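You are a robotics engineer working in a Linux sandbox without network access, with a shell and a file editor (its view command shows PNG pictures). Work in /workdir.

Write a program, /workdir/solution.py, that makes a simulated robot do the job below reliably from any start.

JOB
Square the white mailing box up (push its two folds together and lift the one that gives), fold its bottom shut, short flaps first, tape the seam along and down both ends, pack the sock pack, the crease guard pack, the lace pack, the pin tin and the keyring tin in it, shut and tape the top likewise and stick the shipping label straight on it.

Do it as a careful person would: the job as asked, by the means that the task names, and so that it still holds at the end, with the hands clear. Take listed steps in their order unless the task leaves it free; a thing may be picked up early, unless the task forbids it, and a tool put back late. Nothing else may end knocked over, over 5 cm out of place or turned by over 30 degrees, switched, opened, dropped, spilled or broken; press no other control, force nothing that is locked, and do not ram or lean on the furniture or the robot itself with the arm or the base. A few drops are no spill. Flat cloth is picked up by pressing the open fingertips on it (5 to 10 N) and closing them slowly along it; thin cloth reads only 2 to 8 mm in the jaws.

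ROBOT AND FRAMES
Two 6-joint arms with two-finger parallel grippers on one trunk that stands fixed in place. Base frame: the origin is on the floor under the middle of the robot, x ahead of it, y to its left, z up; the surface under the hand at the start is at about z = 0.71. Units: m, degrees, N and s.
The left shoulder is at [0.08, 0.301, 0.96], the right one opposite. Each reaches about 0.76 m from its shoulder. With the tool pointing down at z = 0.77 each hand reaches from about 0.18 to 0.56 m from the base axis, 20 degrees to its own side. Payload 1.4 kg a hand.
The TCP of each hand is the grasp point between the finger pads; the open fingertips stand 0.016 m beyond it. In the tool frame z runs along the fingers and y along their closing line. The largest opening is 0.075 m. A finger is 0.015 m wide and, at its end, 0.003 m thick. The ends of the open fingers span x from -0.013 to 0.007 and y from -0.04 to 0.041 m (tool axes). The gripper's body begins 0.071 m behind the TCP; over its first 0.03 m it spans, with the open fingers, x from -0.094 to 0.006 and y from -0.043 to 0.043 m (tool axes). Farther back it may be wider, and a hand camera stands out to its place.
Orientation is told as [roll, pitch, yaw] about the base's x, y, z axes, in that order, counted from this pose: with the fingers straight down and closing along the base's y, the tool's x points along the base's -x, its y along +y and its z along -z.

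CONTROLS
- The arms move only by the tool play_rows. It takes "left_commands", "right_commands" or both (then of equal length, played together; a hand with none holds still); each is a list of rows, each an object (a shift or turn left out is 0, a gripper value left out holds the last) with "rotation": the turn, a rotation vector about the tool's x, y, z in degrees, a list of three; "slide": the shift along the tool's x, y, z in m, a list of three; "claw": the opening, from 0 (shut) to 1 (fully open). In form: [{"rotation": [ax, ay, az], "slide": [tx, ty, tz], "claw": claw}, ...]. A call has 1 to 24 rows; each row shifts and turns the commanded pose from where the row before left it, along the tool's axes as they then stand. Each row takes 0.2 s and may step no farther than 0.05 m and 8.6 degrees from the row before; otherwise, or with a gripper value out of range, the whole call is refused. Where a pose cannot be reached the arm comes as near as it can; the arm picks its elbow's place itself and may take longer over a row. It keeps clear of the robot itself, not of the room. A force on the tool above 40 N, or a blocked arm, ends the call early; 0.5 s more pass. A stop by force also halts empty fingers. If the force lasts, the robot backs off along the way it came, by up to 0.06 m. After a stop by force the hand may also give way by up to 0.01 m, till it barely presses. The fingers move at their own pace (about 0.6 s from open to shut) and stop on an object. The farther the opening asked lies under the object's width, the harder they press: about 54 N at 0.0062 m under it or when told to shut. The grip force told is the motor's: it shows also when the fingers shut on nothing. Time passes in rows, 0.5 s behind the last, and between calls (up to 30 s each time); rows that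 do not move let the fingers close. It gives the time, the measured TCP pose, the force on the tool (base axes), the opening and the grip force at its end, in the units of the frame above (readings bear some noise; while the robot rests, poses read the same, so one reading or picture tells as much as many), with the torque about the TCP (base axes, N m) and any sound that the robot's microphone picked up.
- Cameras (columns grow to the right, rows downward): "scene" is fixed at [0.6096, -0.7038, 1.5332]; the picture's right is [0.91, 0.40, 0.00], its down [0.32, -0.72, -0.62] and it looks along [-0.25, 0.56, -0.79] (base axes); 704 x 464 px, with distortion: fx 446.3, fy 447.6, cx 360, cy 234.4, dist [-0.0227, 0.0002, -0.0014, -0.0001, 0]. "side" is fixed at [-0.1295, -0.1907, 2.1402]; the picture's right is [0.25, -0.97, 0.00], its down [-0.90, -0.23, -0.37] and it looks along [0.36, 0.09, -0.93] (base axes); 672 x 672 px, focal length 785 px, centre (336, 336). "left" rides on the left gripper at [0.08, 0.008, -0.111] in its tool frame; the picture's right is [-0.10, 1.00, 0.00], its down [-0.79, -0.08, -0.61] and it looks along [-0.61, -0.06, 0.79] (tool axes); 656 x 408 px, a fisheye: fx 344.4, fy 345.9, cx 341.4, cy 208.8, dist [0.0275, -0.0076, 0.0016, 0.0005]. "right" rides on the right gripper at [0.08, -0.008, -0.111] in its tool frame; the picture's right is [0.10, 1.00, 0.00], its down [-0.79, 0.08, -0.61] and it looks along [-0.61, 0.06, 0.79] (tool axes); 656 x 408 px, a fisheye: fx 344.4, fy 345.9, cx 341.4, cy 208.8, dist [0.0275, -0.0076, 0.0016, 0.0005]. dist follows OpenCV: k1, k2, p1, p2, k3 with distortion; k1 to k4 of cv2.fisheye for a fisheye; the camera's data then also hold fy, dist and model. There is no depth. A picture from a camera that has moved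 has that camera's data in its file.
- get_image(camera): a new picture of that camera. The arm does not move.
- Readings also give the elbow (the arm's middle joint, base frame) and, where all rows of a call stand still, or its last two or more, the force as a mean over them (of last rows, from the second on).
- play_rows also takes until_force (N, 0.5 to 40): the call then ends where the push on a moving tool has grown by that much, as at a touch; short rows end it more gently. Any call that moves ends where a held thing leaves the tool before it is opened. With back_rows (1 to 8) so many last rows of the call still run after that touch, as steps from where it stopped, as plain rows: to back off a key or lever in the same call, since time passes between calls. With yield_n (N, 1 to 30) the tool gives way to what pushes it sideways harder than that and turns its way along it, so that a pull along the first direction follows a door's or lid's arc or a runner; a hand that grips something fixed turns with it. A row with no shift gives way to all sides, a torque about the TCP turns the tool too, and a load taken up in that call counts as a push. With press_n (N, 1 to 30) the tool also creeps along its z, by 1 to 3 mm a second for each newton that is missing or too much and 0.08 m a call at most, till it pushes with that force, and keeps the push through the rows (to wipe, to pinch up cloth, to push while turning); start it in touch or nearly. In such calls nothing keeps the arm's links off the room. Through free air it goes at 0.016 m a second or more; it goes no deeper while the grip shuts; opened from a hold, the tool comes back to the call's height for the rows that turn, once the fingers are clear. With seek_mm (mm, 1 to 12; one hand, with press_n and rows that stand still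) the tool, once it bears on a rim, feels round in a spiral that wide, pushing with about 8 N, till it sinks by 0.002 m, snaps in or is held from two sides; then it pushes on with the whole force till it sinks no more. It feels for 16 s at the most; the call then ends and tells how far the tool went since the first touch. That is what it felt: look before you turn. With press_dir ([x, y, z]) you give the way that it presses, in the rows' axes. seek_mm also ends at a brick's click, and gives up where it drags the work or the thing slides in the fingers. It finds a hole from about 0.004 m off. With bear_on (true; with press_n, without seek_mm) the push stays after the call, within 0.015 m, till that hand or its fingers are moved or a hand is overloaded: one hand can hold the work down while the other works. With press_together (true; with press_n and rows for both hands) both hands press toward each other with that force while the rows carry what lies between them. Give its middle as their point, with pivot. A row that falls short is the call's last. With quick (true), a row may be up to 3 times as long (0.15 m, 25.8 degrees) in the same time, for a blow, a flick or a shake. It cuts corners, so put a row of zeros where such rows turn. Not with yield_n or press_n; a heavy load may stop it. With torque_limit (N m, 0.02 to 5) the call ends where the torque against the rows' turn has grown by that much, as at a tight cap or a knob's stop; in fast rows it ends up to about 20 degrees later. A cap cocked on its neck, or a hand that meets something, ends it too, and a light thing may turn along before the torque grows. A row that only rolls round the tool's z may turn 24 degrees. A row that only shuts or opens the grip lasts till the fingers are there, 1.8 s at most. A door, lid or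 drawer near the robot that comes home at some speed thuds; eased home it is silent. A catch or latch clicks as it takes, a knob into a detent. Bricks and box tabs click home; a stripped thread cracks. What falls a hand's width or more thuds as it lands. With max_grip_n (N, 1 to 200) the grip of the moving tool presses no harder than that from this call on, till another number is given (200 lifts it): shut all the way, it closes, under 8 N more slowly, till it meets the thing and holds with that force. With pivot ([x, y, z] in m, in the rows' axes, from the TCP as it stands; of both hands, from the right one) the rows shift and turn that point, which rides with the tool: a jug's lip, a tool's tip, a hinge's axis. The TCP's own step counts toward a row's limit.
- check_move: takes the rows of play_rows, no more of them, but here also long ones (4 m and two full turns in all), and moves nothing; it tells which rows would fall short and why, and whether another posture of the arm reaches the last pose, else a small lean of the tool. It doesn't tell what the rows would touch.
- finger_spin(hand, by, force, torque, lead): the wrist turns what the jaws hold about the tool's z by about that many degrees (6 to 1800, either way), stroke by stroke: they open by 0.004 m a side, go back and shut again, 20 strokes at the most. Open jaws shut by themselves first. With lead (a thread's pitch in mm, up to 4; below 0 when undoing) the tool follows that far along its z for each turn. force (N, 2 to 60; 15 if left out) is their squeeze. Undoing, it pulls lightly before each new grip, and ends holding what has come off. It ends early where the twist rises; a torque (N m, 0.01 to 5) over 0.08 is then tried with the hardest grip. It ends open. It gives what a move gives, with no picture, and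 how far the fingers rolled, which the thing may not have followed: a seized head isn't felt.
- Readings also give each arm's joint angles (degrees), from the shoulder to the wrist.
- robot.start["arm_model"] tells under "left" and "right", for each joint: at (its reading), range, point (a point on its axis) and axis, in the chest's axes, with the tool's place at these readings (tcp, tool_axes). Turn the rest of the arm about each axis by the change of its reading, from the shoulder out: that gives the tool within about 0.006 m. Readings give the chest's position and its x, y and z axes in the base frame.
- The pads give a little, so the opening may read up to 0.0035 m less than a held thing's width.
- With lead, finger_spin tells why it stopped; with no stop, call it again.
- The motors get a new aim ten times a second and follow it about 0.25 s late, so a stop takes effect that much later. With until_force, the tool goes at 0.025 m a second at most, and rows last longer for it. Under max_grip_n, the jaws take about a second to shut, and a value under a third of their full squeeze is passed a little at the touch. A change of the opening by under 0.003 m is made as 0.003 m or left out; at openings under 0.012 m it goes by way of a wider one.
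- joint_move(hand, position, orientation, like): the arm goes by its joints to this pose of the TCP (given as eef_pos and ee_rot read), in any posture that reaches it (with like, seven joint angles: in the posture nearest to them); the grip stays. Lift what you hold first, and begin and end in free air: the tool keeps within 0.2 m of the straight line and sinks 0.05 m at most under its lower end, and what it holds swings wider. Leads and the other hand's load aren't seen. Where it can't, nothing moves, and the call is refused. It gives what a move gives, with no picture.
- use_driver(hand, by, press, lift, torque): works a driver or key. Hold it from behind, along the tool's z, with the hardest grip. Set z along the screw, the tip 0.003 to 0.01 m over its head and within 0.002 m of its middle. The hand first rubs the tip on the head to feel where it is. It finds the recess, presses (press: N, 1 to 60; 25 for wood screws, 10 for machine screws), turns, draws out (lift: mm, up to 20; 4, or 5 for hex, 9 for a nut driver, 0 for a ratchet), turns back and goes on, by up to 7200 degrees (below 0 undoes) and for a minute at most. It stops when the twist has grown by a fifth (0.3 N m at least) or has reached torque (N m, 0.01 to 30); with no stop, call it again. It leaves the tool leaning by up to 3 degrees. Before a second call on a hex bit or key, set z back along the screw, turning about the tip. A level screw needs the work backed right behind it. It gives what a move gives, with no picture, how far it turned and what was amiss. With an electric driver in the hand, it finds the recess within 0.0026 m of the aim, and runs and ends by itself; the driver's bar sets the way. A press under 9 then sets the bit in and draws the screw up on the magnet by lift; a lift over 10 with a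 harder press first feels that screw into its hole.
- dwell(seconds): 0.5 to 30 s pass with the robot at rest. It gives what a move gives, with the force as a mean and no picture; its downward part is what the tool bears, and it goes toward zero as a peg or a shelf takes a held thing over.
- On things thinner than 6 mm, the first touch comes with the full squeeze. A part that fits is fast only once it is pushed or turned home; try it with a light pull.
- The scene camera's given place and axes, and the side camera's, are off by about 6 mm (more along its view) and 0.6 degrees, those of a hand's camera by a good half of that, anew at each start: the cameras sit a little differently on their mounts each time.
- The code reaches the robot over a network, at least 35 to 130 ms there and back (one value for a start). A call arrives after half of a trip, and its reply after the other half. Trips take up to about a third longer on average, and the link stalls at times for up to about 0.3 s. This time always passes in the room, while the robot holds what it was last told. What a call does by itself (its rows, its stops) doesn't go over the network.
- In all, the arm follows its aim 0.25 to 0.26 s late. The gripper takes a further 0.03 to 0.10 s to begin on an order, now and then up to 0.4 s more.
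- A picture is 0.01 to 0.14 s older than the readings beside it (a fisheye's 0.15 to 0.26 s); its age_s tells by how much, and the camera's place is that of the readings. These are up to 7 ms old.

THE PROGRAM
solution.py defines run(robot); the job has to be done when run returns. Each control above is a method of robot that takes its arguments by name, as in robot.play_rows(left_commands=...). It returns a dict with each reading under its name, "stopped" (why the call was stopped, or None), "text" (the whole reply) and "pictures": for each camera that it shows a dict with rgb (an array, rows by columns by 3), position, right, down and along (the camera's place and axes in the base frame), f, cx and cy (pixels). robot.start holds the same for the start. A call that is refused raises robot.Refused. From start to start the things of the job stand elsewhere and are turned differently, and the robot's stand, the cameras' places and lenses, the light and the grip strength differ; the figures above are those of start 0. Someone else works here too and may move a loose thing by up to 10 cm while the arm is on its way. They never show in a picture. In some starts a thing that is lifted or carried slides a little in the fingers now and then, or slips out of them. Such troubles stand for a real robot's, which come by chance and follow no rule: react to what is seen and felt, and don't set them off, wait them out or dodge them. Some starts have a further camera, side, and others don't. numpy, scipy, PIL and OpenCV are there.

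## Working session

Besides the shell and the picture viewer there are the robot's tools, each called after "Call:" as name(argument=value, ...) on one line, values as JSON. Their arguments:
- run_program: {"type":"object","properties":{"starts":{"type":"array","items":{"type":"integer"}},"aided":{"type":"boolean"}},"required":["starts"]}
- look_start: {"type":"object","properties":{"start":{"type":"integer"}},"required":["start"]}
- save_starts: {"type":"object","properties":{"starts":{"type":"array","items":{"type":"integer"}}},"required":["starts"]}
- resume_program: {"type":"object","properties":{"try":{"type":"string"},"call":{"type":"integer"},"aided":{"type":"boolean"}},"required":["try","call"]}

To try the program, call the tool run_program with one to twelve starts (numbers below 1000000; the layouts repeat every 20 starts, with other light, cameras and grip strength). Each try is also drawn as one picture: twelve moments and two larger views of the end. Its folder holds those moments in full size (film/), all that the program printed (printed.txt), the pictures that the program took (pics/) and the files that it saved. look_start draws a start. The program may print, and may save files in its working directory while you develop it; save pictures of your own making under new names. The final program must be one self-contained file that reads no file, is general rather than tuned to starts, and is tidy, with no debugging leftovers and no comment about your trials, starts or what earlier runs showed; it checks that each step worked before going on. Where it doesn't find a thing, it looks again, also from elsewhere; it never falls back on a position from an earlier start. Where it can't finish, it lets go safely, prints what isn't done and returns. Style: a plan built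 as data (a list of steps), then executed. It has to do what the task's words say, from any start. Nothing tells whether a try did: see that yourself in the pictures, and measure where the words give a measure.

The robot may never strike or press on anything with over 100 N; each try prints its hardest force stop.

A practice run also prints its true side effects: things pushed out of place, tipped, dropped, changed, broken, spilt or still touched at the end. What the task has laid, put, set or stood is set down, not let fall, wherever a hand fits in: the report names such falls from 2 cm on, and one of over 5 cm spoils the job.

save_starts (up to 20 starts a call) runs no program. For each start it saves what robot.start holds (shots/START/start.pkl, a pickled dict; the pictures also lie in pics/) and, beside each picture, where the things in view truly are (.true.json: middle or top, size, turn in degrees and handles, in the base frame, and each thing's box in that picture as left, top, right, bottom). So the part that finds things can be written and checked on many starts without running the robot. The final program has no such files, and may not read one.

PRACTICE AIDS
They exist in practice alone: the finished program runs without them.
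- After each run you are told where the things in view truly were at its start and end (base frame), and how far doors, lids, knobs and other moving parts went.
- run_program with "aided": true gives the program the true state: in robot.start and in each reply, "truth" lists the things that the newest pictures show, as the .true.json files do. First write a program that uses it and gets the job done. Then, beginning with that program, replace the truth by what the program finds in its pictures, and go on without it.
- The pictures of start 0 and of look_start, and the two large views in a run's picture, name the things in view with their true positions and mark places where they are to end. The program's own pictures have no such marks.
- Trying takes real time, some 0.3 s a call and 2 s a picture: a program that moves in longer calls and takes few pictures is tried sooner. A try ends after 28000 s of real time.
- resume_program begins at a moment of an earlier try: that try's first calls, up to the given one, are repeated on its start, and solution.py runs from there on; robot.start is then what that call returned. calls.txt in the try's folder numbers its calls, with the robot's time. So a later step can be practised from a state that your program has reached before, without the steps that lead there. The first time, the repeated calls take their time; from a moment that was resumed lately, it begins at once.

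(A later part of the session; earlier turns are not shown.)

Call:
run_program(starts=[232,228,233,231,237,223,229,235,239,225], aided=true)

```text
start 232: the program ran to its end; ended at 2185 s after 1117 calls; force stops 0; side effects: none; picture: runs/094_start232/film.png
truly, at the start (base frame, m): white mailing box middle [0.231, 0.14, 0.712], turned -80.0 degrees; sock pack middle [0.395, 0.47, 0.735], turned -90.0 degrees; white mailing box inside top [0.187, 0.133, 0.798], turned -80.0 degrees; crease guard pack middle [0.3, 0.475, 0.733], turned -90.0 degrees; lace pack middle [0.21, 0.48, 0.729], turned -90.0 degrees; pin tin middle [0.355, 0.35, 0.729], turned -90.0 degrees; keyring tin middle [0.24, 0.355, 0.727], turned -90.0 degrees; shipping label middle [0.311, -0.44, 0.791], turned -90.0 degrees; white mailing box back wall middle [0.26, -0.027, 0.722], turned to 178.0 degrees (shut 90.0, open 0.0); white mailing box back top flap middle [0.353, -0.011, 0.722], turned to 0.0 degrees (shut 90.0, open 0.0); white mailing box right top flap middle [0.355, -0.046, 0.715], turned to -0.0 degrees (shut 90.0, open 0.0); white mailing box back bottom flap middle [0.168, -0.043, 0.722], turned to 0.0 degrees (shut 90.0, open 0.0); white mailing box front top flap middle [0.324, 0.157, 0.712], turned to 0.0 degrees (shut 90.0, open 0.0); white mailing box left wall middle [0.225, 0.175, 0.719], turned to 2.0 degrees (shut 90.0, open 0.0); prize board middle [0.3, 0.425, 0.713], turned -90.0 degrees; white mailing box left top flap middle [0.314, 0.19, 0.719], turned to 0.0 degrees (shut 90.0, open 0.0)
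truly, at the end (base frame, m): white mailing box middle [0.428, 0.008, 0.762], turned -89.0 degrees; sock pack middle [0.383, -0.004, 0.736], turned 89.0 degrees; white mailing box inside top [0.341, 0.007, 0.718], turned -89.0 degrees; crease guard pack middle [0.307, -0.017, 0.733], turned 91.0 degrees; lace pack middle [0.372, -0.003, 0.768], turned 94.0 degrees; pin tin middle [0.303, 0.061, 0.742], turned 174.0 degrees; keyring tin middle [0.297, -0.03, 0.762], turned -112.0 degrees; shipping label middle [0.387, 0.01, 0.815], turned 0.0 degrees; label feeder middle [0.337, -0.44, 0.753], turned -90.0 degrees; prize board middle [0.3, 0.425, 0.713], turned -90.0 degrees; tan work board middle [0.306, -0.368, 0.713], turned -90.0 degrees; red tape gun middle [0.335, -0.292, 0.745], turned 0.0 degrees; red t-shirt middle [0.424, 0.729, 0.75], its own corners (two of the hem, then the upper outer ends) [[0.505, 0.684, 0.716], [0.337, 0.659, 0.726], [0.36, 0.716, 0.715], [0.46, 0.729, 0.715]], the middle of its top edge [0.337, 0.789, 0.72], 19% lying open; white mailing box left wall middle [0.34, 0.129, 0.762], turned to 90.0 degrees (shut 90.0, open 0.0); white mailing box right wall middle [0.342, -0.115, 0.762], turned to 90.0 degrees (shut 90.0, open 0.0); white mailing box left top flap middle [0.34, 0.086, 0.807], turned to 92.9 degrees (shut 90.0, open 0.0)
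truly, parts that move: white mailing box back wall turns from 90 (shut) to 0 (open) degrees: 178 at the start, 45 to 178 on the way, 90 at the end; white mailing box back top flap turns from 90 (shut) to 0 (open) degrees: 0 at the start, 0 to 90.3 on the way, 90.2 at the end; white mailing box right top flap turns from 90 (shut) to 0 (open) degrees: -0 at the start, -1 to 107.9 on the way, 90 at the end; white mailing box back bottom flap turns from 90 (shut) to 0 (open) degrees: 0 at the start, 0 to 90.3 on the way, 90 at the end; white mailing box front top flap turns from 90 (shut) to 0 (open) degrees: 0 at the start, -1.6 to 90.3 on the way, 90.3 at the end; white mailing box left wall turns from 90 (shut) to 0 (open) degrees: 2 at the start, 2 to 135 on the way, 90 at the end; white mailing box left top flap turns from 90 (shut) to 0 (open) degrees: 0 at the start, -0.5 to 153 on the way, 92.9 at the end; white mailing box right wall turns from 90 (shut) to 0 (open) degrees: 2 at the start, 2 to 135 on the way, 90 at the end

start 228: the program ran to its end; ended at 2238 s after 1133 calls; force stops 0; side effects: none; picture: runs/094_start228/film.png
truly, at the start (base frame, m): white mailing box middle [0.338, 0.072, 0.712], turned -81.0 degrees; sock pack middle [0.424, 0.424, 0.735], turned -89.0 degrees; white mailing box inside top [0.294, 0.066, 0.798], turned -81.0 degrees; crease guard pack middle [0.329, 0.428, 0.733], turned -89.0 degrees; lace pack middle [0.239, 0.432, 0.729], turned -89.0 degrees; pin tin middle [0.386, 0.304, 0.729], turned -89.0 degrees; keyring tin middle [0.271, 0.307, 0.727], turned -89.0 degrees; shipping label middle [0.37, -0.507, 0.791], turned -86.0 degrees; white mailing box front bottom flap middle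 [0.245, 0.059, 0.712], turned to 0.0 degrees (shut 90.0, open 0.0); white mailing box left bottom flap middle [0.244, 0.094, 0.719], turned to 0.0 degrees (shut 90.0, open 0.0); white mailing box back bottom flap middle [0.27, -0.109, 0.722], turned to 0.0 degrees (shut 90.0, open 0.0); white mailing box left wall middle [0.333, 0.107, 0.719], turned to 2.0 degrees (shut 90.0, open 0.0); white mailing box back wall middle [0.363, -0.096, 0.722], turned to 178.0 degrees (shut 90.0, open 0.0); prize board middle [0.33, 0.378, 0.713], turned -89.0 degrees; white mailing box front top flap middle [0.431, 0.086, 0.712], turned to 0.0 degrees (shut 90.0, open 0.0); white mailing box left top flap middle [0.422, 0.12, 0.719], turned to 0.0 degrees (shut 90.0, open 0.0)
truly, at the end (base frame, m): white mailing box middle [0.439, 0.013, 0.762], turned -86.0 degrees; sock pack middle [0.395, 0.0, 0.736], turned 100.0 degrees; white mailing box inside top [0.352, 0.007, 0.718], turned -86.0 degrees; crease guard pack middle [0.318, -0.007, 0.733], turned 94.0 degrees; lace pack middle [0.384, 0.002, 0.768], turned 97.0 degrees; pin tin middle [0.309, 0.017, 0.762], turned 136.0 degrees; keyring tin middle [0.313, -0.04, 0.763], turned 133.0 degrees; shipping label middle [0.401, 0.018, 0.815], turned 5.0 degrees; label feeder middle [0.396, -0.506, 0.753], turned -86.0 degrees; red tape gun middle [0.351, -0.359, 0.745], turned 2.0 degrees; tan work board middle [0.36, -0.436, 0.713], turned -86.0 degrees; prize board middle [0.33, 0.378, 0.713], turned -89.0 degrees; red t-shirt middle [0.473, 0.679, 0.75], its own corners (two of the hem, then the upper outer ends) [[0.555, 0.634, 0.716], [0.387, 0.61, 0.726], [0.41, 0.666, 0.715], [0.51, 0.679, 0.715]], the middle of its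 top edge [0.387, 0.739, 0.72], 19% lying open; white mailing box left wall middle [0.344, 0.13, 0.762], turned to 91.0 degrees (shut 90.0, open 0.0); white mailing box left top flap middle [0.346, 0.087, 0.809], turned to 90.3 degrees (shut 90.0, open 0.0); white mailing box right wall middle [0.36, -0.113, 0.762], turned to 91.0 degrees (shut 90.0, open 0.0)
truly, parts that move: white mailing box front bottom flap turns from 90 (shut) to 0 (open) degrees: 0 at the start, 0 to 90.3 on the way, 90 at the end; white mailing box left bottom flap turns from 90 (shut) to 0 (open) degrees: 0 at the start, 0 to 148.9 on the way, 89.7 at the end; white mailing box back bottom flap turns from 90 (shut) to 0 (open) degrees: 0 at the start, 0 to 90.3 on the way, 90 at the end; white mailing box left wall turns from 90 (shut) to 0 (open) degrees: 2 at the start, 2 to 135 on the way, 91 at the end; white mailing box back wall turns from 90 (shut) to 0 (open) degrees: 178 at the start, 45 to 178 on the way, 89 at the end; white mailing box front top flap turns from 90 (shut) to 0 (open) degrees: 0 at the start, 0 to 90.3 on the way, 90.1 at the end; white mailing box left top flap turns from 90 (shut) to 0 (open) degrees: 0 at the start, 0 to 149.1 on the way, 90.3 at the end; white mailing box right bottom flap turns from 90 (shut) to 0 (open) degrees: -0 at the start, -0 to 149.2 on the way, 89.7 at the end

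start 233: the program ran to its end; ended at 2046 s after 1027 calls; force stops 0; side effects: none; picture: runs/094_start233/film.png
truly, at the start (base frame, m): white mailing box middle [0.365, -0.097, 0.712], turned -89.0 degrees; sock pack middle [0.429, 0.28, 0.735], turned -86.0 degrees; white mailing box inside top [0.32, -0.098, 0.798], turned -89.0 degrees; crease guard pack middle [0.333, 0.279, 0.733], turned -86.0 degrees; lace pack middle [0.243, 0.278, 0.729], turned -86.0 degrees; pin tin middle [0.396, 0.158, 0.729], turned -86.0 degrees; keyring tin middle [0.281, 0.155, 0.727], turned -86.0 degrees; shipping label middle [0.382, -0.624, 0.791], turned -85.0 degrees; prize board middle [0.337, 0.229, 0.713], turned -86.0 degrees; white mailing box back bottom flap middle [0.273, -0.268, 0.722], turned to 0.0 degrees (shut 90.0, open 0.0); white mailing box front bottom flap middle [0.271, -0.098, 0.712], turned to 0.0 degrees (shut 90.0, open 0.0); white mailing box left bottom flap middle [0.274, -0.063, 0.719], turned to 0.0 degrees (shut 90.0, open 0.0); white mailing box back wall middle [0.367, -0.267, 0.722], turned to 178.0 degrees (shut 90.0, open 0.0); white mailing box left wall middle [0.364, -0.062, 0.719], turned to 2.0 degrees (shut 90.0, open 0.0); white mailing box right bottom flap middle [0.278, -0.303, 0.715], turned to -0.0 degrees (shut 90.0, open 0.0); white mailing box right wall middle [0.368, -0.302, 0.715], turned to 2.0 degrees (shut 90.0, open 0.0)
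truly, at the end (base frame, m): white mailing box middle [0.432, -0.041, 0.762], turned -92.0 degrees; sock pack middle [0.383, -0.049, 0.736], turned -89.0 degrees; white mailing box inside top [0.345, -0.037, 0.718], turned -92.0 degrees; crease guard pack middle [0.306, -0.047, 0.733], turned 87.0 degrees; lace pack middle [0.373, -0.049, 0.768], turned -91.0 degrees; pin tin middle [0.307, -0.015, 0.761], turned 155.0 degrees; keyring tin middle [0.295, -0.074, 0.762], turned -91.0 degrees; shipping label middle [0.387, -0.036, 0.815], turned -2.0 degrees; red tape gun middle [0.368, -0.481, 0.745], turned 3.0 degrees; tan work board middle [0.372, -0.552, 0.713], turned -85.0 degrees; red t-shirt middle [0.474, 0.529, 0.75], its own corners (two of the hem, then the upper outer ends) [[0.555, 0.484, 0.716], [0.387, 0.459, 0.726], [0.41, 0.516, 0.715], [0.51, 0.529, 0.715]], the middle of its top edge [0.387, 0.589, 0.72], 19% lying open; label feeder middle [0.408, -0.622, 0.753], turned -86.0 degrees; prize board middle [0.336, 0.229, 0.713], turned -86.0 degrees; white mailing box right wall middle [0.34, -0.158, 0.762], turned to 90.8 degrees (shut 90.0, open 0.0); white mailing box right top flap middle [0.343, -0.114, 0.809], turned to 90.0 degrees (shut 90.0, open 0.0); white mailing box left wall middle [0.35, 0.086, 0.762], turned to 90.8 degrees (shut 90.0, open 0.0)
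truly, parts that move: white mailing box back bottom flap turns from 90 (shut) to 0 (open) degrees: 0 at the start, 0 to 90.4 on the way, 90 at the end; white mailing box front bottom flap turns from 90 (shut) to 0 (open) degrees: 0 at the start, 0 to 90.3 on the way, 90 at the end; white mailing box left bottom flap turns from 90 (shut) to 0 (open) degrees: 0 at the start, -0.3 to 149.3 on the way, 89.7 at the end; white mailing box back wall turns from 90 (shut) to 0 (open) degrees: 178 at the start, 45 to 178 on the way, 89.2 at the end; white mailing box left wall turns from 90 (shut) to 0 (open) degrees: 2 at the start, 2 to 135 on the way, 90.8 at the end; white mailing box right bottom flap turns from 90 (shut) to 0 (open) degrees: -0 at the start, -0.2 to 149.5 on the way, 89.7 at the end; white mailing box right wall turns from 90 (shut) to 0 (open) degrees: 2 at the start, 2 to 135 on the way, 90.8 at the end; white mailing box right top flap turns from 90 (shut) to 0 (open) degrees: -0 at the start, -0 to 106.4 on the way, 90 at the end

start 231: the program ran to its end; ended at 2005 s after 1021 calls; force stops 0; side effects: none; picture: runs/094_start231/film.png
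truly, at the start (base frame, m): white mailing box middle [0.458, 0.039, 0.712], turned -82.0 degrees; sock pack middle [0.595, 0.37, 0.735], turned -90.0 degrees; white mailing box inside top [0.414, 0.033, 0.798], turned -82.0 degrees; crease guard pack middle [0.5, 0.375, 0.733], turned -90.0 degrees; lace pack middle [0.41, 0.38, 0.729], turned -90.0 degrees; pin tin middle [0.555, 0.25, 0.729], turned -90.0 degrees; keyring tin middle [0.44, 0.255, 0.727], turned -90.0 degrees; shipping label middle [0.537, -0.521, 0.791], turned -83.0 degrees; white mailing box back bottom flap middle [0.388, -0.142, 0.722], turned to 0.0 degrees (shut 90.0, open 0.0); white mailing box front bottom flap middle [0.365, 0.026, 0.712], turned to 0.0 degrees (shut 90.0, open 0.0); white mailing box left bottom flap middle [0.364, 0.061, 0.719], turned to 0.0 degrees (shut 90.0, open 0.0); white mailing box back wall middle [0.481, -0.13, 0.722], turned to 178.0 degrees (shut 90.0, open 0.0); white mailing box left wall middle [0.454, 0.074, 0.719], turned to 2.0 degrees (shut 90.0, open 0.0); white mailing box back top flap middle [0.574, -0.117, 0.722], turned to 0.0 degrees (shut 90.0, open 0.0); white mailing box front top flap middle [0.551, 0.051, 0.712], turned to 0.0 degrees (shut 90.0, open 0.0); white mailing box left top flap middle [0.543, 0.086, 0.719], turned to 0.0 degrees (shut 90.0, open 0.0)
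truly, at the end (base frame, m): white mailing box middle [0.479, 0.006, 0.762], turned -89.0 degrees; sock pack middle [0.431, -0.006, 0.736], turned -90.0 degrees; white mailing box inside top [0.393, 0.003, 0.718], turned -89.0 degrees; crease guard pack middle [0.359, -0.011, 0.733], turned 92.0 degrees; lace pack middle [0.426, -0.007, 0.768], turned 97.0 degrees; pin tin middle [0.345, 0.017, 0.762], turned -55.0 degrees; keyring tin middle [0.35, -0.039, 0.762], turned -145.0 degrees; shipping label middle [0.443, 0.008, 0.815], turned 1.0 degrees; red tape gun middle [0.516, -0.378, 0.745], turned 6.0 degrees; tan work board middle [0.523, -0.45, 0.713], turned -83.0 degrees; prize board middle [0.5, 0.325, 0.713], turned -90.0 degrees; label feeder middle [0.563, -0.518, 0.753], turned -83.0 degrees; white mailing box left wall middle [0.389, 0.126, 0.762], turned to 90.3 degrees (shut 90.0, open 0.0); white mailing box right wall middle [0.395, -0.118, 0.762], turned to 90.3 degrees (shut 90.0, open 0.0); white mailing box left top flap middle [0.39, 0.083, 0.809], turned to 90.8 degrees (shut 90.0, open 0.0); white mailing box right top flap middle [0.395, -0.075, 0.809], turned to 90.0 degrees (shut 90.0, open 0.0)
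truly, parts that move: white mailing box back bottom flap turns from 90 (shut) to 0 (open) degrees: 0 at the start, -1.4 to 90.3 on the way, 90 at the end; white mailing box front bottom flap turns from 90 (shut) to 0 (open) degrees: 0 at the start, -1.5 to 90.3 on the way, 90 at the end; white mailing box left bottom flap turns from 90 (shut) to 0 (open) degrees: 0 at the start, 0 to 149.1 on the way, 89.7 at the end; white mailing box back wall turns from 90 (shut) to 0 (open) degrees: 178 at the start, 45 to 178 on the way, 89.7 at the end; white mailing box left wall turns from 90 (shut) to 0 (open) degrees: 2 at the start, 2 to 135 on the way, 90.3 at the end; white mailing box back top flap turns from 90 (shut) to 0 (open) degrees: 0 at the start, 0 to 90.3 on the way, 90.2 at the end; white mailing box front top flap turns from 90 (shut) to 0 (open) degrees: 0 at the start, -1.5 to 90.3 on the way, 90.2 at the end; white mailing box left top flap turns from 90 (shut) to 0 (open) degrees: 0 at the start, 0 to 150 on the way, 90.8 at the end

start 237: the program ran to its end; ended at 2079 s after 1071 calls; force stops 0; side effects: none; picture: runs/094_start237/film.png
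truly, at the start (base frame, m): white mailing box middle [0.481, 0.078, 0.712], turned -84.0 degrees; sock pack middle [0.595, 0.42, 0.735], turned -90.0 degrees; white mailing box inside top [0.437, 0.073, 0.798], turned -84.0 degrees; crease guard pack middle [0.5, 0.425, 0.733], turned -90.0 degrees; lace pack middle [0.41, 0.43, 0.729], turned -90.0 degrees; pin tin middle [0.555, 0.3, 0.729], turned -90.0 degrees; keyring tin middle [0.44, 0.305, 0.727], turned -90.0 degrees; shipping label middle [0.524, -0.465, 0.791], turned -95.0 degrees; white mailing box back bottom flap middle [0.404, -0.1, 0.722], turned to 0.0 degrees (shut 90.0, open 0.0); white mailing box front bottom flap middle [0.388, 0.069, 0.712], turned to 0.0 degrees (shut 90.0, open 0.0); white mailing box left bottom flap middle [0.388, 0.104, 0.719], turned to 0.0 degrees (shut 90.0, open 0.0); white mailing box back wall middle [0.497, -0.091, 0.722], turned to 178.0 degrees (shut 90.0, open 0.0); white mailing box left wall middle [0.478, 0.113, 0.719], turned to 2.0 degrees (shut 90.0, open 0.0); white mailing box back top flap middle [0.591, -0.082, 0.722], turned to 0.0 degrees (shut 90.0, open 0.0); white mailing box front top flap middle [0.574, 0.087, 0.712], turned to 0.0 degrees (shut 90.0, open 0.0); white mailing box left top flap middle [0.567, 0.121, 0.719], turned to 0.0 degrees (shut 90.0, open 0.0)
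truly, at the end (base frame, m): white mailing box middle [0.486, 0.008, 0.762], turned -88.0 degrees; sock pack middle [0.439, -0.004, 0.736], turned -87.0 degrees; white mailing box inside top [0.399, 0.005, 0.718], turned -88.0 degrees; crease guard pack middle [0.362, -0.01, 0.733], turned 94.0 degrees; lace pack middle [0.425, -0.007, 0.768], turned 93.0 degrees; pin tin middle [0.351, 0.022, 0.761], turned -59.0 degrees; keyring tin middle [0.352, -0.036, 0.762], turned -126.0 degrees; shipping label middle [0.446, 0.006, 0.815], turned 2.0 degrees; prize board middle [0.5, 0.375, 0.713], turned -90.0 degrees; label feeder middle [0.551, -0.468, 0.753], turned -95.0 degrees; tan work board middle [0.527, -0.393, 0.713], turned -95.0 degrees; red tape gun middle [0.532, -0.321, 0.745], turned -6.0 degrees; white mailing box left wall middle [0.395, 0.127, 0.762], turned to 90.1 degrees (shut 90.0, open 0.0); white mailing box right wall middle [0.403, -0.117, 0.762], turned to 90.1 degrees (shut 90.0, open 0.0); white mailing box left top flap middle [0.396, 0.084, 0.808], turned to 90.9 degrees (shut 90.0, open 0.0); white mailing box right top flap middle [0.402, -0.074, 0.809], turned to 89.9 degrees (shut 90.0, open 0.0)
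truly, parts that move: white mailing box back bottom flap turns from 90 (shut) to 0 (open) degrees: 0 at the start, -1.5 to 90.4 on the way, 90 at the end; white mailing box front bottom flap turns from 90 (shut) to 0 (open) degrees: 0 at the start, -1.6 to 90.3 on the way, 90 at the end; white mailing box left bottom flap turns from 90 (shut) to 0 (open) degrees: 0 at the start, 0 to 149.6 on the way, 89.7 at the end; white mailing box back wall turns from 90 (shut) to 0 (open) degrees: 178 at the start, 45 to 178 on the way, 89.9 at the end; white mailing box left wall turns from 90 (shut) to 0 (open) degrees: 2 at the start, 2 to 135 on the way, 90.1 at the end; white mailing box back top flap turns from 90 (shut) to 0 (open) degrees: 0 at the start, 0 to 90.3 on the way, 90.2 at the end; white mailing box front top flap turns from 90 (shut) to 0 (open) degrees: 0 at the start, -0.5 to 90.3 on the way, 90.2 at the end; white mailing box left top flap turns from 90 (shut) to 0 (open) degrees: 0 at the start, 0 to 150.2 on the way, 90.9 at the end

start 223: the program ran to its end; ended at 2022 s after 1016 calls; force stops 0; side effects: none; picture: runs/094_start223/film.png
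truly, at the start (base frame, m): white mailing box middle [0.485, -0.015, 0.712], turned -90.0 degrees; sock pack middle [0.385, 0.258, 0.735], turned 95.0 degrees; white mailing box inside top [0.44, -0.015, 0.798], turned -90.0 degrees; crease guard pack middle [0.48, 0.262, 0.733], turned 95.0 degrees; lace pack middle [0.57, 0.266, 0.729], turned 95.0 degrees; pin tin middle [0.413, 0.382, 0.729], turned 95.0 degrees; keyring tin middle [0.528, 0.387, 0.727], turned 95.0 degrees; shipping label middle [0.52, -0.562, 0.791], turned -90.0 degrees; white mailing box back bottom flap middle [0.391, -0.185, 0.722], turned to 0.0 degrees (shut 90.0, open 0.0); white mailing box front bottom flap middle [0.391, -0.015, 0.712], turned to 0.0 degrees (shut 90.0, open 0.0); white mailing box left bottom flap middle [0.395, 0.02, 0.719], turned to 0.0 degrees (shut 90.0, open 0.0); white mailing box back wall middle [0.485, -0.185, 0.722], turned to 178.0 degrees (shut 90.0, open 0.0); white mailing box left wall middle [0.485, 0.02, 0.719], turned to 2.0 degrees (shut 90.0, open 0.0); white mailing box back top flap middle [0.579, -0.185, 0.722], turned to 0.0 degrees (shut 90.0, open 0.0); white mailing box front top flap middle [0.579, -0.015, 0.712], turned to 0.0 degrees (shut 90.0, open 0.0); white mailing box left top flap middle [0.575, 0.02, 0.719], turned to 0.0 degrees (shut 90.0, open 0.0)
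truly, at the end (base frame, m): white mailing box middle [0.482, 0.008, 0.762], turned -89.0 degrees; sock pack middle [0.43, -0.003, 0.736], turned 95.0 degrees; white mailing box inside top [0.396, 0.006, 0.718], turned -89.0 degrees; crease guard pack middle [0.358, -0.009, 0.733], turned 93.0 degrees; lace pack middle [0.427, -0.003, 0.768], turned 94.0 degrees; pin tin middle [0.354, 0.018, 0.762], turned 39.0 degrees; keyring tin middle [0.352, -0.038, 0.762], turned -76.0 degrees; shipping label middle [0.441, 0.009, 0.815], turned 3.0 degrees; prize board middle [0.475, 0.312, 0.713], turned 95.0 degrees; tan work board middle [0.515, -0.49, 0.713], turned -90.0 degrees; red tape gun middle [0.523, -0.419, 0.745], turned 0.0 degrees; label feeder middle [0.546, -0.562, 0.753], turned -90.0 degrees; white mailing box left wall middle [0.393, 0.128, 0.762], turned to 89.6 degrees (shut 90.0, open 0.0); white mailing box left top flap middle [0.394, 0.085, 0.809], turned to 90.9 degrees (shut 90.0, open 0.0); white mailing box right wall middle [0.398, -0.116, 0.762], turned to 89.6 degrees (shut 90.0, open 0.0); white mailing box right top flap middle [0.397, -0.073, 0.809], turned to 89.9 degrees (shut 90.0, open 0.0)
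truly, parts that move: white mailing box back bottom flap turns from 90 (shut) to 0 (open) degrees: 0 at the start, 0 to 90.3 on the way, 90 at the end; white mailing box front bottom flap turns from 90 (shut) to 0 (open) degrees: 0 at the start, 0 to 90.3 on the way, 90 at the end; white mailing box left bottom flap turns from 90 (shut) to 0 (open) degrees: 0 at the start, 0 to 149.5 on the way, 89.7 at the end; white mailing box back wall turns from 90 (shut) to 0 (open) degrees: 178 at the start, 45 to 178 on the way, 90.4 at the end; white mailing box left wall turns from 90 (shut) to 0 (open) degrees: 2 at the start, 2 to 135 on the way, 89.6 at the end; white mailing box back top flap turns from 90 (shut) to 0 (open) degrees: 0 at the start, -0.1 to 90.3 on the way, 90.2 at the end; white mailing box front top flap turns from 90 (shut) to 0 (open) degrees: 0 at the start, -1.7 to 90.3 on the way, 90 at the end; white mailing box left top flap turns from 90 (shut) to 0 (open) degrees: 0 at the start, 0 to 150.2 on the way, 90.9 at the end

start 229: the program ran to its end; ended at 2131 s after 1093 calls; force stops 0; side effects: none; picture: runs/094_start229/film.png
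truly, at the start (base frame, m): white mailing box middle [0.442, 0.037, 0.712], turned -102.0 degrees; sock pack middle [0.379, 0.488, 0.735], turned -3.0 degrees; white mailing box inside top [0.398, 0.046, 0.798], turned -102.0 degrees; crease guard pack middle [0.368, 0.393, 0.733], turned -3.0 degrees; lace pack middle [0.358, 0.303, 0.729], turned -3.0 degrees; pin tin middle [0.496, 0.44, 0.729], turned -3.0 degrees; keyring tin middle [0.484, 0.326, 0.727], turned -3.0 degrees; shipping label middle [0.47, -0.479, 0.791], turned -94.0 degrees; white mailing box back bottom flap middle [0.314, -0.11, 0.722], turned to 0.0 degrees (shut 90.0, open 0.0); white mailing box back wall middle [0.406, -0.129, 0.722], turned to 178.0 degrees (shut 90.0, open 0.0); prize board middle [0.418, 0.39, 0.713], turned -3.0 degrees; white mailing box front bottom flap middle [0.35, 0.057, 0.712], turned to 0.0 degrees (shut 90.0, open 0.0); white mailing box left bottom flap middle [0.361, 0.09, 0.719], turned to 0.0 degrees (shut 90.0, open 0.0); white mailing box left wall middle [0.449, 0.071, 0.719], turned to 2.0 degrees (shut 90.0, open 0.0); white mailing box back top flap middle [0.498, -0.149, 0.722], turned to 0.0 degrees (shut 90.0, open 0.0); white mailing box front top flap middle [0.533, 0.017, 0.712], turned to 0.0 degrees (shut 90.0, open 0.0)
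truly, at the end (base frame, m): white mailing box middle [0.441, 0.007, 0.762], turned -91.0 degrees; sock pack middle [0.391, -0.001, 0.736], turned -88.0 degrees; white mailing box inside top [0.354, 0.009, 0.718], turned -91.0 degrees; crease guard pack middle [0.32, -0.006, 0.733], turned -89.0 degrees; lace pack middle [0.384, 0.001, 0.768], turned -90.0 degrees; pin tin middle [0.315, 0.017, 0.762], turned -140.0 degrees; keyring tin middle [0.31, -0.037, 0.762], turned -38.0 degrees; shipping label middle [0.401, 0.006, 0.815], turned -1.0 degrees; prize board middle [0.418, 0.39, 0.713], turned -3.0 degrees; label feeder middle [0.498, -0.481, 0.753], turned -94.0 degrees; tan work board middle [0.471, -0.407, 0.713], turned -94.0 degrees; red tape gun middle [0.474, -0.328, 0.745], turned -7.0 degrees; white mailing box left wall middle [0.356, 0.13, 0.762], turned to 89.2 degrees (shut 90.0, open 0.0); white mailing box right wall middle [0.351, -0.114, 0.762], turned to 89.2 degrees (shut 90.0, open 0.0); white mailing box left top flap middle [0.356, 0.087, 0.809], turned to 90.5 degrees (shut 90.0, open 0.0); white mailing box right top flap middle [0.352, -0.071, 0.809], turned to 89.9 degrees (shut 90.0, open 0.0)
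truly, parts that move: white mailing box back bottom flap turns from 90 (shut) to 0 (open) degrees: 0 at the start, 0 to 90.3 on the way, 90 at the end; white mailing box back wall turns from 90 (shut) to 0 (open) degrees: 178 at the start, 45 to 178 on the way, 90.8 at the end; white mailing box front bottom flap turns from 90 (shut) to 0 (open) degrees: 0 at the start, 0 to 90.3 on the way, 90 at the end; white mailing box left bottom flap turns from 90 (shut) to 0 (open) degrees: 0 at the start, 0 to 149.5 on the way, 89.7 at the end; white mailing box left wall turns from 90 (shut) to 0 (open) degrees: 2 at the start, 2 to 135 on the way, 89.2 at the end; white mailing box back top flap turns from 90 (shut) to 0 (open) degrees: 0 at the start, -0.9 to 90.3 on the way, 90.2 at the end; white mailing box front top flap turns from 90 (shut) to 0 (open) degrees: 0 at the start, -1.3 to 90.3 on the way, 90.2 at the end; white mailing box left top flap turns from 90 (shut) to 0 (open) degrees: 0 at the start, 0 to 149.2 on the way, 90.5 at the end

start 235: the program ran to its end; ended at 2306 s after 1190 calls; force stops 0; side effects: none; picture: runs/094_start235/film.png
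truly, at the start (base frame, m): white mailing box middle [0.433, -0.039, 0.712], turned -100.0 degrees; sock pack middle [0.332, 0.197, 0.735], turned 95.0 degrees; white mailing box inside top [0.389, -0.032, 0.798], turned -100.0 degrees; crease guard pack middle [0.427, 0.201, 0.733], turned 95.0 degrees; lace pack middle [0.517, 0.205, 0.729], turned 95.0 degrees; pin tin middle [0.36, 0.32, 0.729], turned 95.0 degrees; keyring tin middle [0.475, 0.326, 0.727], turned 95.0 degrees; shipping label middle [0.467, -0.559, 0.791], turned -96.0 degrees; white mailing box back bottom flap middle [0.312, -0.191, 0.722], turned to 0.0 degrees (shut 90.0, open 0.0); white mailing box back wall middle [0.404, -0.207, 0.722], turned to 178.0 degrees (shut 90.0, open 0.0); white mailing box right bottom flap middle [0.31, -0.226, 0.715], turned to -0.0 degrees (shut 90.0, open 0.0); white mailing box front bottom flap middle [0.341, -0.023, 0.712], turned to 0.0 degrees (shut 90.0, open 0.0); white mailing box back top flap middle [0.497, -0.223, 0.722], turned to 0.0 degrees (shut 90.0, open 0.0); white mailing box left bottom flap middle [0.35, 0.011, 0.719], turned to 0.0 degrees (shut 90.0, open 0.0); white mailing box left wall middle [0.439, -0.005, 0.719], turned to 2.0 degrees (shut 90.0, open 0.0); white mailing box front top flap middle [0.526, -0.055, 0.712], turned to 0.0 degrees (shut 90.0, open 0.0)
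truly, at the end (base frame, m): white mailing box middle [0.448, -0.019, 0.762], turned -90.0 degrees; sock pack middle [0.398, -0.03, 0.736], turned 93.0 degrees; white mailing box inside top [0.361, -0.019, 0.718], turned -90.0 degrees; crease guard pack middle [0.323, -0.036, 0.733], turned 93.0 degrees; lace pack middle [0.389, -0.033, 0.768], turned 93.0 degrees; pin tin middle [0.319, -0.007, 0.762], turned 87.0 degrees; keyring tin middle [0.316, -0.067, 0.762], turned 66.0 degrees; shipping label middle [0.413, -0.022, 0.815], turned -1.0 degrees; white mailing box left top flap middle [0.362, 0.058, 0.809], turned to 90.7 degrees (shut 90.0, open 0.0); white mailing box front top flap middle [0.405, -0.019, 0.813], turned to 90.2 degrees (shut 90.0, open 0.0); white mailing box back top flap middle [0.318, -0.023, 0.813], turned to 90.2 degrees (shut 90.0, open 0.0); white mailing box right top flap middle [0.361, -0.1, 0.809], turned to 89.9 degrees (shut 90.0, open 0.0); white mailing box left wall middle [0.361, 0.101, 0.762], turned to 88.9 degrees (shut 90.0, open 0.0); white mailing box back wall middle [0.275, -0.023, 0.762], turned to 91.1 degrees (shut 90.0, open 0.0); mailing box leaflet middle [0.703, -0.018, 0.843], turned -90.0 degrees; white mailing box left bottom flap middle [0.362, 0.058, 0.715], turned to 89.7 degrees (shut 90.0, open 0.0)
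truly, parts that move: white mailing box back bottom flap turns from 90 (shut) to 0 (open) degrees: 0 at the start, 0 to 90.3 on the way, 90 at the end; white mailing box back wall turns from 90 (shut) to 0 (open) degrees: 178 at the start, 45 to 178 on the way, 91.1 at the end; white mailing box right bottom flap turns from 90 (shut) to 0 (open) degrees: -0 at the start, -0 to 148.6 on the way, 89.7 at the end; white mailing box front bottom flap turns from 90 (shut) to 0 (open) degrees: 0 at the start, 0 to 90.3 on the way, 90 at the end; white mailing box back top flap turns from 90 (shut) to 0 (open) degrees: 0 at the start, 0 to 90.3 on the way, 90.2 at the end; white mailing box left bottom flap turns from 90 (shut) to 0 (open) degrees: 0 at the start, 0 to 149.6 on the way, 89.7 at the end; white mailing box left wall turns from 90 (shut) to 0 (open) degrees: 2 at the start, 2 to 135 on the way, 88.9 at the end; white mailing box front top flap turns from 90 (shut) to 0 (open) degrees: 0 at the start, -0.7 to 90.3 on the way, 90.2 at the end
STOPPED could not take the label

start 239: the program ran to its end; ended at 1936 s after 976 calls; force stops 0; side effects: none; picture: runs/094_start239/film.png
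truly, at the start (base frame, m): white mailing box middle [0.385, 0.135, 0.712], turned -90.0 degrees; sock pack middle [0.495, 0.47, 0.735], turned -90.0 degrees; white mailing box inside top [0.34, 0.135, 0.798], turned -90.0 degrees; crease guard pack middle [0.4, 0.475, 0.733], turned -90.0 degrees; lace pack middle [0.31, 0.48, 0.729], turned -90.0 degrees; pin tin middle [0.455, 0.35, 0.729], turned -90.0 degrees; keyring tin middle [0.34, 0.355, 0.727], turned -90.0 degrees; shipping label middle [0.42, -0.412, 0.791], turned -90.0 degrees; white mailing box back bottom flap middle [0.291, -0.035, 0.722], turned to 0.0 degrees (shut 90.0, open 0.0); white mailing box right bottom flap middle [0.295, -0.07, 0.715], turned to -0.0 degrees (shut 90.0, open 0.0); white mailing box back wall middle [0.385, -0.035, 0.722], turned to 178.0 degrees (shut 90.0, open 0.0); white mailing box front bottom flap middle [0.291, 0.135, 0.712], turned to 0.0 degrees (shut 90.0, open 0.0); white mailing box right wall middle [0.385, -0.07, 0.715], turned to 2.0 degrees (shut 90.0, open 0.0); white mailing box left bottom flap middle [0.295, 0.17, 0.719], turned to 0.0 degrees (shut 90.0, open 0.0); white mailing box left wall middle [0.385, 0.17, 0.719], turned to 2.0 degrees (shut 90.0, open 0.0); white mailing box back top flap middle [0.479, -0.035, 0.722], turned to 0.0 degrees (shut 90.0, open 0.0)
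truly, at the end (base frame, m): white mailing box middle [0.449, 0.003, 0.762], turned -90.0 degrees; sock pack middle [0.405, -0.008, 0.736], turned 94.0 degrees; white mailing box inside top [0.362, 0.003, 0.718], turned -90.0 degrees; crease guard pack middle [0.325, -0.015, 0.733], turned 91.0 degrees; lace pack middle [0.391, -0.009, 0.768], turned 92.0 degrees; pin tin middle [0.316, 0.015, 0.761], turned 70.0 degrees; keyring tin middle [0.314, -0.042, 0.762], turned 124.0 degrees; shipping label middle [0.409, 0.002, 0.815], turned -1.0 degrees; label feeder middle [0.449, -0.412, 0.753], turned -90.0 degrees; prize board middle [0.4, 0.425, 0.713], turned -90.0 degrees; tan work board middle [0.417, -0.34, 0.713], turned -90.0 degrees; red tape gun middle [0.421, -0.266, 0.745], turned -1.0 degrees; white mailing box left wall middle [0.363, 0.122, 0.762], turned to 87.9 degrees (shut 90.0, open 0.0); white mailing box right wall middle [0.361, -0.122, 0.762], turned to 87.9 degrees (shut 90.0, open 0.0); white mailing box left top flap middle [0.364, 0.079, 0.809], turned to 90.2 degrees (shut 90.0, open 0.0); white mailing box right top flap middle [0.36, -0.078, 0.809], turned to 89.9 degrees (shut 90.0, open 0.0)
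truly, parts that move: white mailing box back bottom flap turns from 90 (shut) to 0 (open) degrees: 0 at the start, -2.9 to 90.3 on the way, 90 at the end; white mailing box right bottom flap turns from 90 (shut) to 0 (open) degrees: -0 at the start, -0 to 149.3 on the way, 89.7 at the end; white mailing box back wall turns from 90 (shut) to 0 (open) degrees: 178 at the start, 45 to 178 on the way, 92.1 at the end; white mailing box front bottom flap turns from 90 (shut) to 0 (open) degrees: 0 at the start, -2.7 to 90.3 on the way, 90 at the end; white mailing box right wall turns from 90 (shut) to 0 (open) degrees: 2 at the start, 2 to 135 on the way, 87.9 at the end; white mailing box left bottom flap turns from 90 (shut) to 0 (open) degrees: 0 at the start, 0 to 149.3 on the way, 89.7 at the end; white mailing box left wall turns from 90 (shut) to 0 (open) degrees: 2 at the start, 2 to 135 on the way, 87.9 at the end; white mailing box back top flap turns from 90 (shut) to 0 (open) degrees: 0 at the start, 0 to 90.3 on the way, 90.2 at the end

start 225: the program ran to its end; ended at 1905 s after 974 calls; force stops 0; side effects: none; picture: runs/094_start225/film.png
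truly, at the start (base frame, m): white mailing box middle [0.338, -0.109, 0.712], turned -89.0 degrees; sock pack middle [0.445, 0.27, 0.735], turned -90.0 degrees; white mailing box inside top [0.294, -0.111, 0.798], turned -89.0 degrees; crease guard pack middle [0.35, 0.275, 0.733], turned -90.0 degrees; lace pack middle [0.26, 0.28, 0.729], turned -90.0 degrees; pin tin middle [0.405, 0.15, 0.729], turned -90.0 degrees; keyring tin middle [0.29, 0.155, 0.727], turned -90.0 degrees; shipping label middle [0.377, -0.627, 0.791], turned -92.0 degrees; white mailing box left wall middle [0.337, -0.074, 0.719], turned to 2.0 degrees (shut 90.0, open 0.0); white mailing box left bottom flap middle [0.247, -0.077, 0.719], turned to 0.0 degrees (shut 90.0, open 0.0); white mailing box front bottom flap middle [0.244, -0.112, 0.712], turned to 0.0 degrees (shut 90.0, open 0.0); white mailing box back wall middle [0.343, -0.279, 0.722], turned to 178.0 degrees (shut 90.0, open 0.0); white mailing box left top flap middle [0.427, -0.072, 0.719], turned to 0.0 degrees (shut 90.0, open 0.0); white mailing box front top flap middle [0.432, -0.107, 0.712], turned to 0.0 degrees (shut 90.0, open 0.0); white mailing box back bottom flap middle [0.249, -0.282, 0.722], turned to 0.0 degrees (shut 90.0, open 0.0); prize board middle [0.35, 0.225, 0.713], turned -90.0 degrees
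truly, at the end (base frame, m): white mailing box middle [0.429, -0.035, 0.762], turned -92.0 degrees; sock pack middle [0.38, -0.045, 0.736], turned 94.0 degrees; white mailing box inside top [0.342, -0.032, 0.718], turned -92.0 degrees; crease guard pack middle [0.303, -0.043, 0.733], turned 89.0 degrees; lace pack middle [0.368, -0.045, 0.768], turned 88.0 degrees; pin tin middle [0.302, -0.02, 0.762], turned 152.0 degrees; keyring tin middle [0.293, -0.077, 0.763], turned -91.0 degrees; shipping label middle [0.385, -0.032, 0.815], turned -2.0 degrees; red tape gun middle [0.38, -0.482, 0.745], turned -3.0 degrees; tan work board middle [0.376, -0.556, 0.713], turned -92.0 degrees; red t-shirt middle [0.474, 0.529, 0.75], its own corners (two of the hem, then the upper outer ends) [[0.555, 0.484, 0.716], [0.387, 0.459, 0.726], [0.41, 0.516, 0.715], [0.51, 0.529, 0.715]], the middle of its top edge [0.387, 0.589, 0.72], 19% lying open; label feeder middle [0.404, -0.629, 0.753], turned -92.0 degrees; prize board middle [0.35, 0.225, 0.713], turned -90.0 degrees; white mailing box right wall middle [0.337, -0.152, 0.762], turned to 91.3 degrees (shut 90.0, open 0.0); white mailing box right top flap middle [0.34, -0.109, 0.809], turned to 90.0 degrees (shut 90.0, open 0.0); white mailing box left wall middle [0.346, 0.091, 0.762], turned to 91.3 degrees (shut 90.0, open 0.0)
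truly, parts that move: white mailing box left wall turns from 90 (shut) to 0 (open) degrees: 2 at the start, 2 to 135 on the way, 91.3 at the end; white mailing box left bottom flap turns from 90 (shut) to 0 (open) degrees: 0 at the start, -0.1 to 148.9 on the way, 89.7 at the end; white mailing box front bottom flap turns from 90 (shut) to 0 (open) degrees: 0 at the start, 0 to 90.3 on the way, 90 at the end; white mailing box back wall turns from 90 (shut) to 0 (open) degrees: 178 at the start, 45 to 178 on the way, 88.7 at the end; white mailing box left top flap turns from 90 (shut) to 0 (open) degrees: 0 at the start, 0 to 149 on the way, 90.3 at the end; white mailing box front top flap turns from 90 (shut) to 0 (open) degrees: 0 at the start, -1.9 to 90.3 on the way, 90.3 at the end; white mailing box back bottom flap turns from 90 (shut) to 0 (open) degrees: 0 at the start, 0 to 90.3 on the way, 90 at the end; white mailing box right bottom flap turns from 90 (shut) to 0 (open) degrees: -0 at the start, -0.8 to 148.6 on the way, 89.7 at the end
```

```bash
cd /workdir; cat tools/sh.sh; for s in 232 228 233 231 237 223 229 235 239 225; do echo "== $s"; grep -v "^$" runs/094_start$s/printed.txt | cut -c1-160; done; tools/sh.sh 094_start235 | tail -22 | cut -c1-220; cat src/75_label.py
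```

```text
#!/bin/bash
# short log
/workdir/tools/lg.sh $1 "${2:-.}" 220 | sed -e 's/ cor 9[0-9] top \[[^]]*\]//; s/ cor 8[0-9] top \[[^]]*\]//; s/ 0,0,0,0 q/ q/; s/ 90,90,90,90 q/ q/; s/ fl -\?0,-\?0,-\?0,-\?0//; s/ time [0-9.]*//; s/play_rows {.heard.: //; s/} None//; s/ call / c/' | grep -v "^grip\|^!! .* 'snap'$\|^find #[0-9]* tape gun.*err -\?[0-5] -\?[0-5] -\?[0-5] -\?[01]\.[0-9]$"
== 232
== 228
== 233
== 231
== 237
== 223
== 229
== 235
STOPPED could not take the label
== 239
== 225
take the label: the label feeder has been moved
feeder 1
take_label#1 c1095
find #87 label feeder 0.676 -0.111 0.791 yaw 0.2 q 0.30 w 55 err 208 449 -0 6.2 BAD
confirm #88 label feeder shift 17 12/26 belief err 208 449 -0 6.2 BAD
take the label: the label feeder has been moved
feeder 0.9654
take_label#2 c1107
find #89 label feeder 0.711 -0.118 0.791 yaw 0.2 q 0.00 w 9 err 243 441 -0 6.2 BAD
wide #90 label feeder 0.685 0.079 0.791 yaw -20.0 q 0.24 w 98 err 217 638 -0 -14.0 BAD
find #91 label feeder 0.701 0.075 0.791 yaw -15.2 q 0.33 w 19 err 233 635 -0 -9.2 BAD
wide #92 label feeder 0.469 -0.558 0.791 yaw -5.0 q 0.12 w 308 err 1 1 -0 1.0
find #93 label feeder 0.700 0.071 0.791 yaw -15.7 q 0.32 w 20 err 232 630 -0 -9.7 BAD
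take the label: the label feeder is not to be found
feeder 0.8
take_label#3 c1151
find #94 label feeder 0.691 0.053 0.791 yaw -12.8 q 0.36 w 18 err 223 612 -0 -6.8 BAD
wide #95 label feeder 0.661 -0.102 0.791 yaw -1.0 q 0.33 w 216 err 193 457 -0 5.0 BAD
find #96 label feeder 0.675 -0.128 0.791 yaw 0.6 q 0.33 w 58 err 207 431 -0 6.6 BAD
confirm #97 label feeder shift 16 26/109 belief err 207 431 -0 6.6 BAD
feeder 1
stopped c1190


# ---------------------------------------------------------------- the label

# The feeder's axes are those of the label on it: x points away from the end that hangs over.
LABEL_LENGTH, LABEL_WIDTH, LABEL_BITE, LABEL_DROOP, LABEL_SLOPE = 0.114, 0.076, 0.013, 6.0, 32.0
FEEDER_BODY = block_between((-0.023, -0.059, -0.075), (0.083, 0.059, -0.002))
FEEDER_SHAPE = Thing([FEEDER_BODY], [FEEDER_BODY.edges(), outline(LABEL_LENGTH, LABEL_WIDTH)], 60, pale=patch(LABEL_LENGTH, LABEL_WIDTH, 6))
LABEL_PLACE = Pose((0, -0.045, DECK))
LABEL_BALLS = np.array([(x, y, z, 0.02) for x, z in ((0.0, 0), (0.045, -0.01)) for y in (-0.022, 0.022)])


def label_axes(slope):
    return axes_from(vec(cos(slope), 0, -sin(slope)), Y)


def take_label(bench):
    """Pinch the end that hangs over the feeder and peel the label off."""
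    find(bench, FEEDER)
    body, label, arm, blocks = bench.body, bench.things[FEEDER].pose, bench.body.arms['right'], bench.obstacles(FEEDER)
    pinch = (LABEL_BITE - LABEL_LENGTH / 2) * X

    def room(slope):
        q = arm.roughly(label @ tip_at(pinch, label_axes(slope)) @ Pose([0 * Z, -0.035 * Z]))
        return min(joint_margin(q).min() / 8, bench.balls('right', q, 0.04).clear_of(blocks).min() / 0.012, 1) - slope / 200

    grip = label @ tip_at(pinch, label_axes(max(range(40, 66, 5), key=room)))
    bench.travel({'right': grip @ Pose(-0.035 * Z)}, claw=0.036)
    confirm(bench, FEEDER)
    body.settle(['right'])
    body.move({'right': grip}, step=0.008)
    body.settle(['right'])
    body.grip(['right'], 0)
    body.move({'right': grip.shifted(0.11 * Z)}, step=0.008, rest=2)
    bench.load('right', Load('label', tip_at(pinch, label_axes(0)), 0.001, LABEL_BALLS, contact=pinch))


def label_hanging(place, angle):
    """The hand that holds the label at this angle to the box, with the free end in its place."""
    free = LABEL_LENGTH - LABEL_BITE - 0.001
    return place @ tip_at(triple(LABEL_LENGTH / 2 - free * cos(angle), 0, free * sin(angle)), label_axes(LABEL_SLOPE))


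def dab(body, spots, width):
    """Press on one spot after another. Wiping would drag the box along."""
    heights, forces = np.tile([0.007, 0.007, 0, 0, 0, 0], len(spots)), np.tile([0, 0, 3, 7, 7, 3], len(spots))
    poses = [spots[k // 6].shifted(height * Z) for k, height in enumerate(heights)]
    body.move({'left': poses[0].shifted(0.005 * Z)}, claw=width, rest=1)
    body.follow({'left': poses}, {'left': times(-forces, Z)})


def stick_label(bench):
    """Set the free end down first, lower the rest, hold it with the left hand while the right one leaves, and press it on."""
    body, place = bench.body, bench.box.pose @ LABEL_PLACE
    along, start = place.axis(0), LABEL_SLOPE + LABEL_DROOP
    pressing = partial(touching, place(times(np.linspace(0.045, -0.047, 7), X)), -Z)
    spots = list(pressing(bench.posture('left', pressing, [bench.box], leaning(along, 5, along), (25, 0, 0), 0.056, bench.idle('right'), -7 * Z)))
    first = label_hanging(place, start)
    bench.travel({'right': first.shifted(0.05 * Z), 'left': spots[0].shifted(0.06 * Z + 0.04 * along)}, claw={'left': 0.05, 'right': 0})
    confirm(bench, 'box')
    body.move({'right': first.shifted(0.012 * Z)}, step=0.01)
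    body.settle(['right'])
    body.move({'right': first}, step=0.003, rest=1)
    body.follow({'right': label_hanging(place, np.linspace(start, 7, 12))}, rest=2)
    body.move({'left': spots[0].shifted(0.012 * Z)}, step=0.02)
    body.move({'left': spots[0]}, step=0.006)
    body.move({'left': spots[0]}, {'left': -7 * Z}, rest=1)
    body.grip(['right'], 0.012)
    bench.load('right', None)
    body.move({'right': body.goal('right').shifted(-0.04 * along + 0.005 * Z)}, step=0.005, rest=1)
    body.move({'right': body.goal('right').shifted(-0.08 * along + 0.06 * Z)})
    body.withdraw({'left': 0.012 * Z})
    for width, way in (0.056, spots), (0.02, spots[::-1]):
        dab(body, way, width)
        body.withdraw({'left': 0.012 * Z})
    body.withdraw({'left': 0.04 * Z})
```

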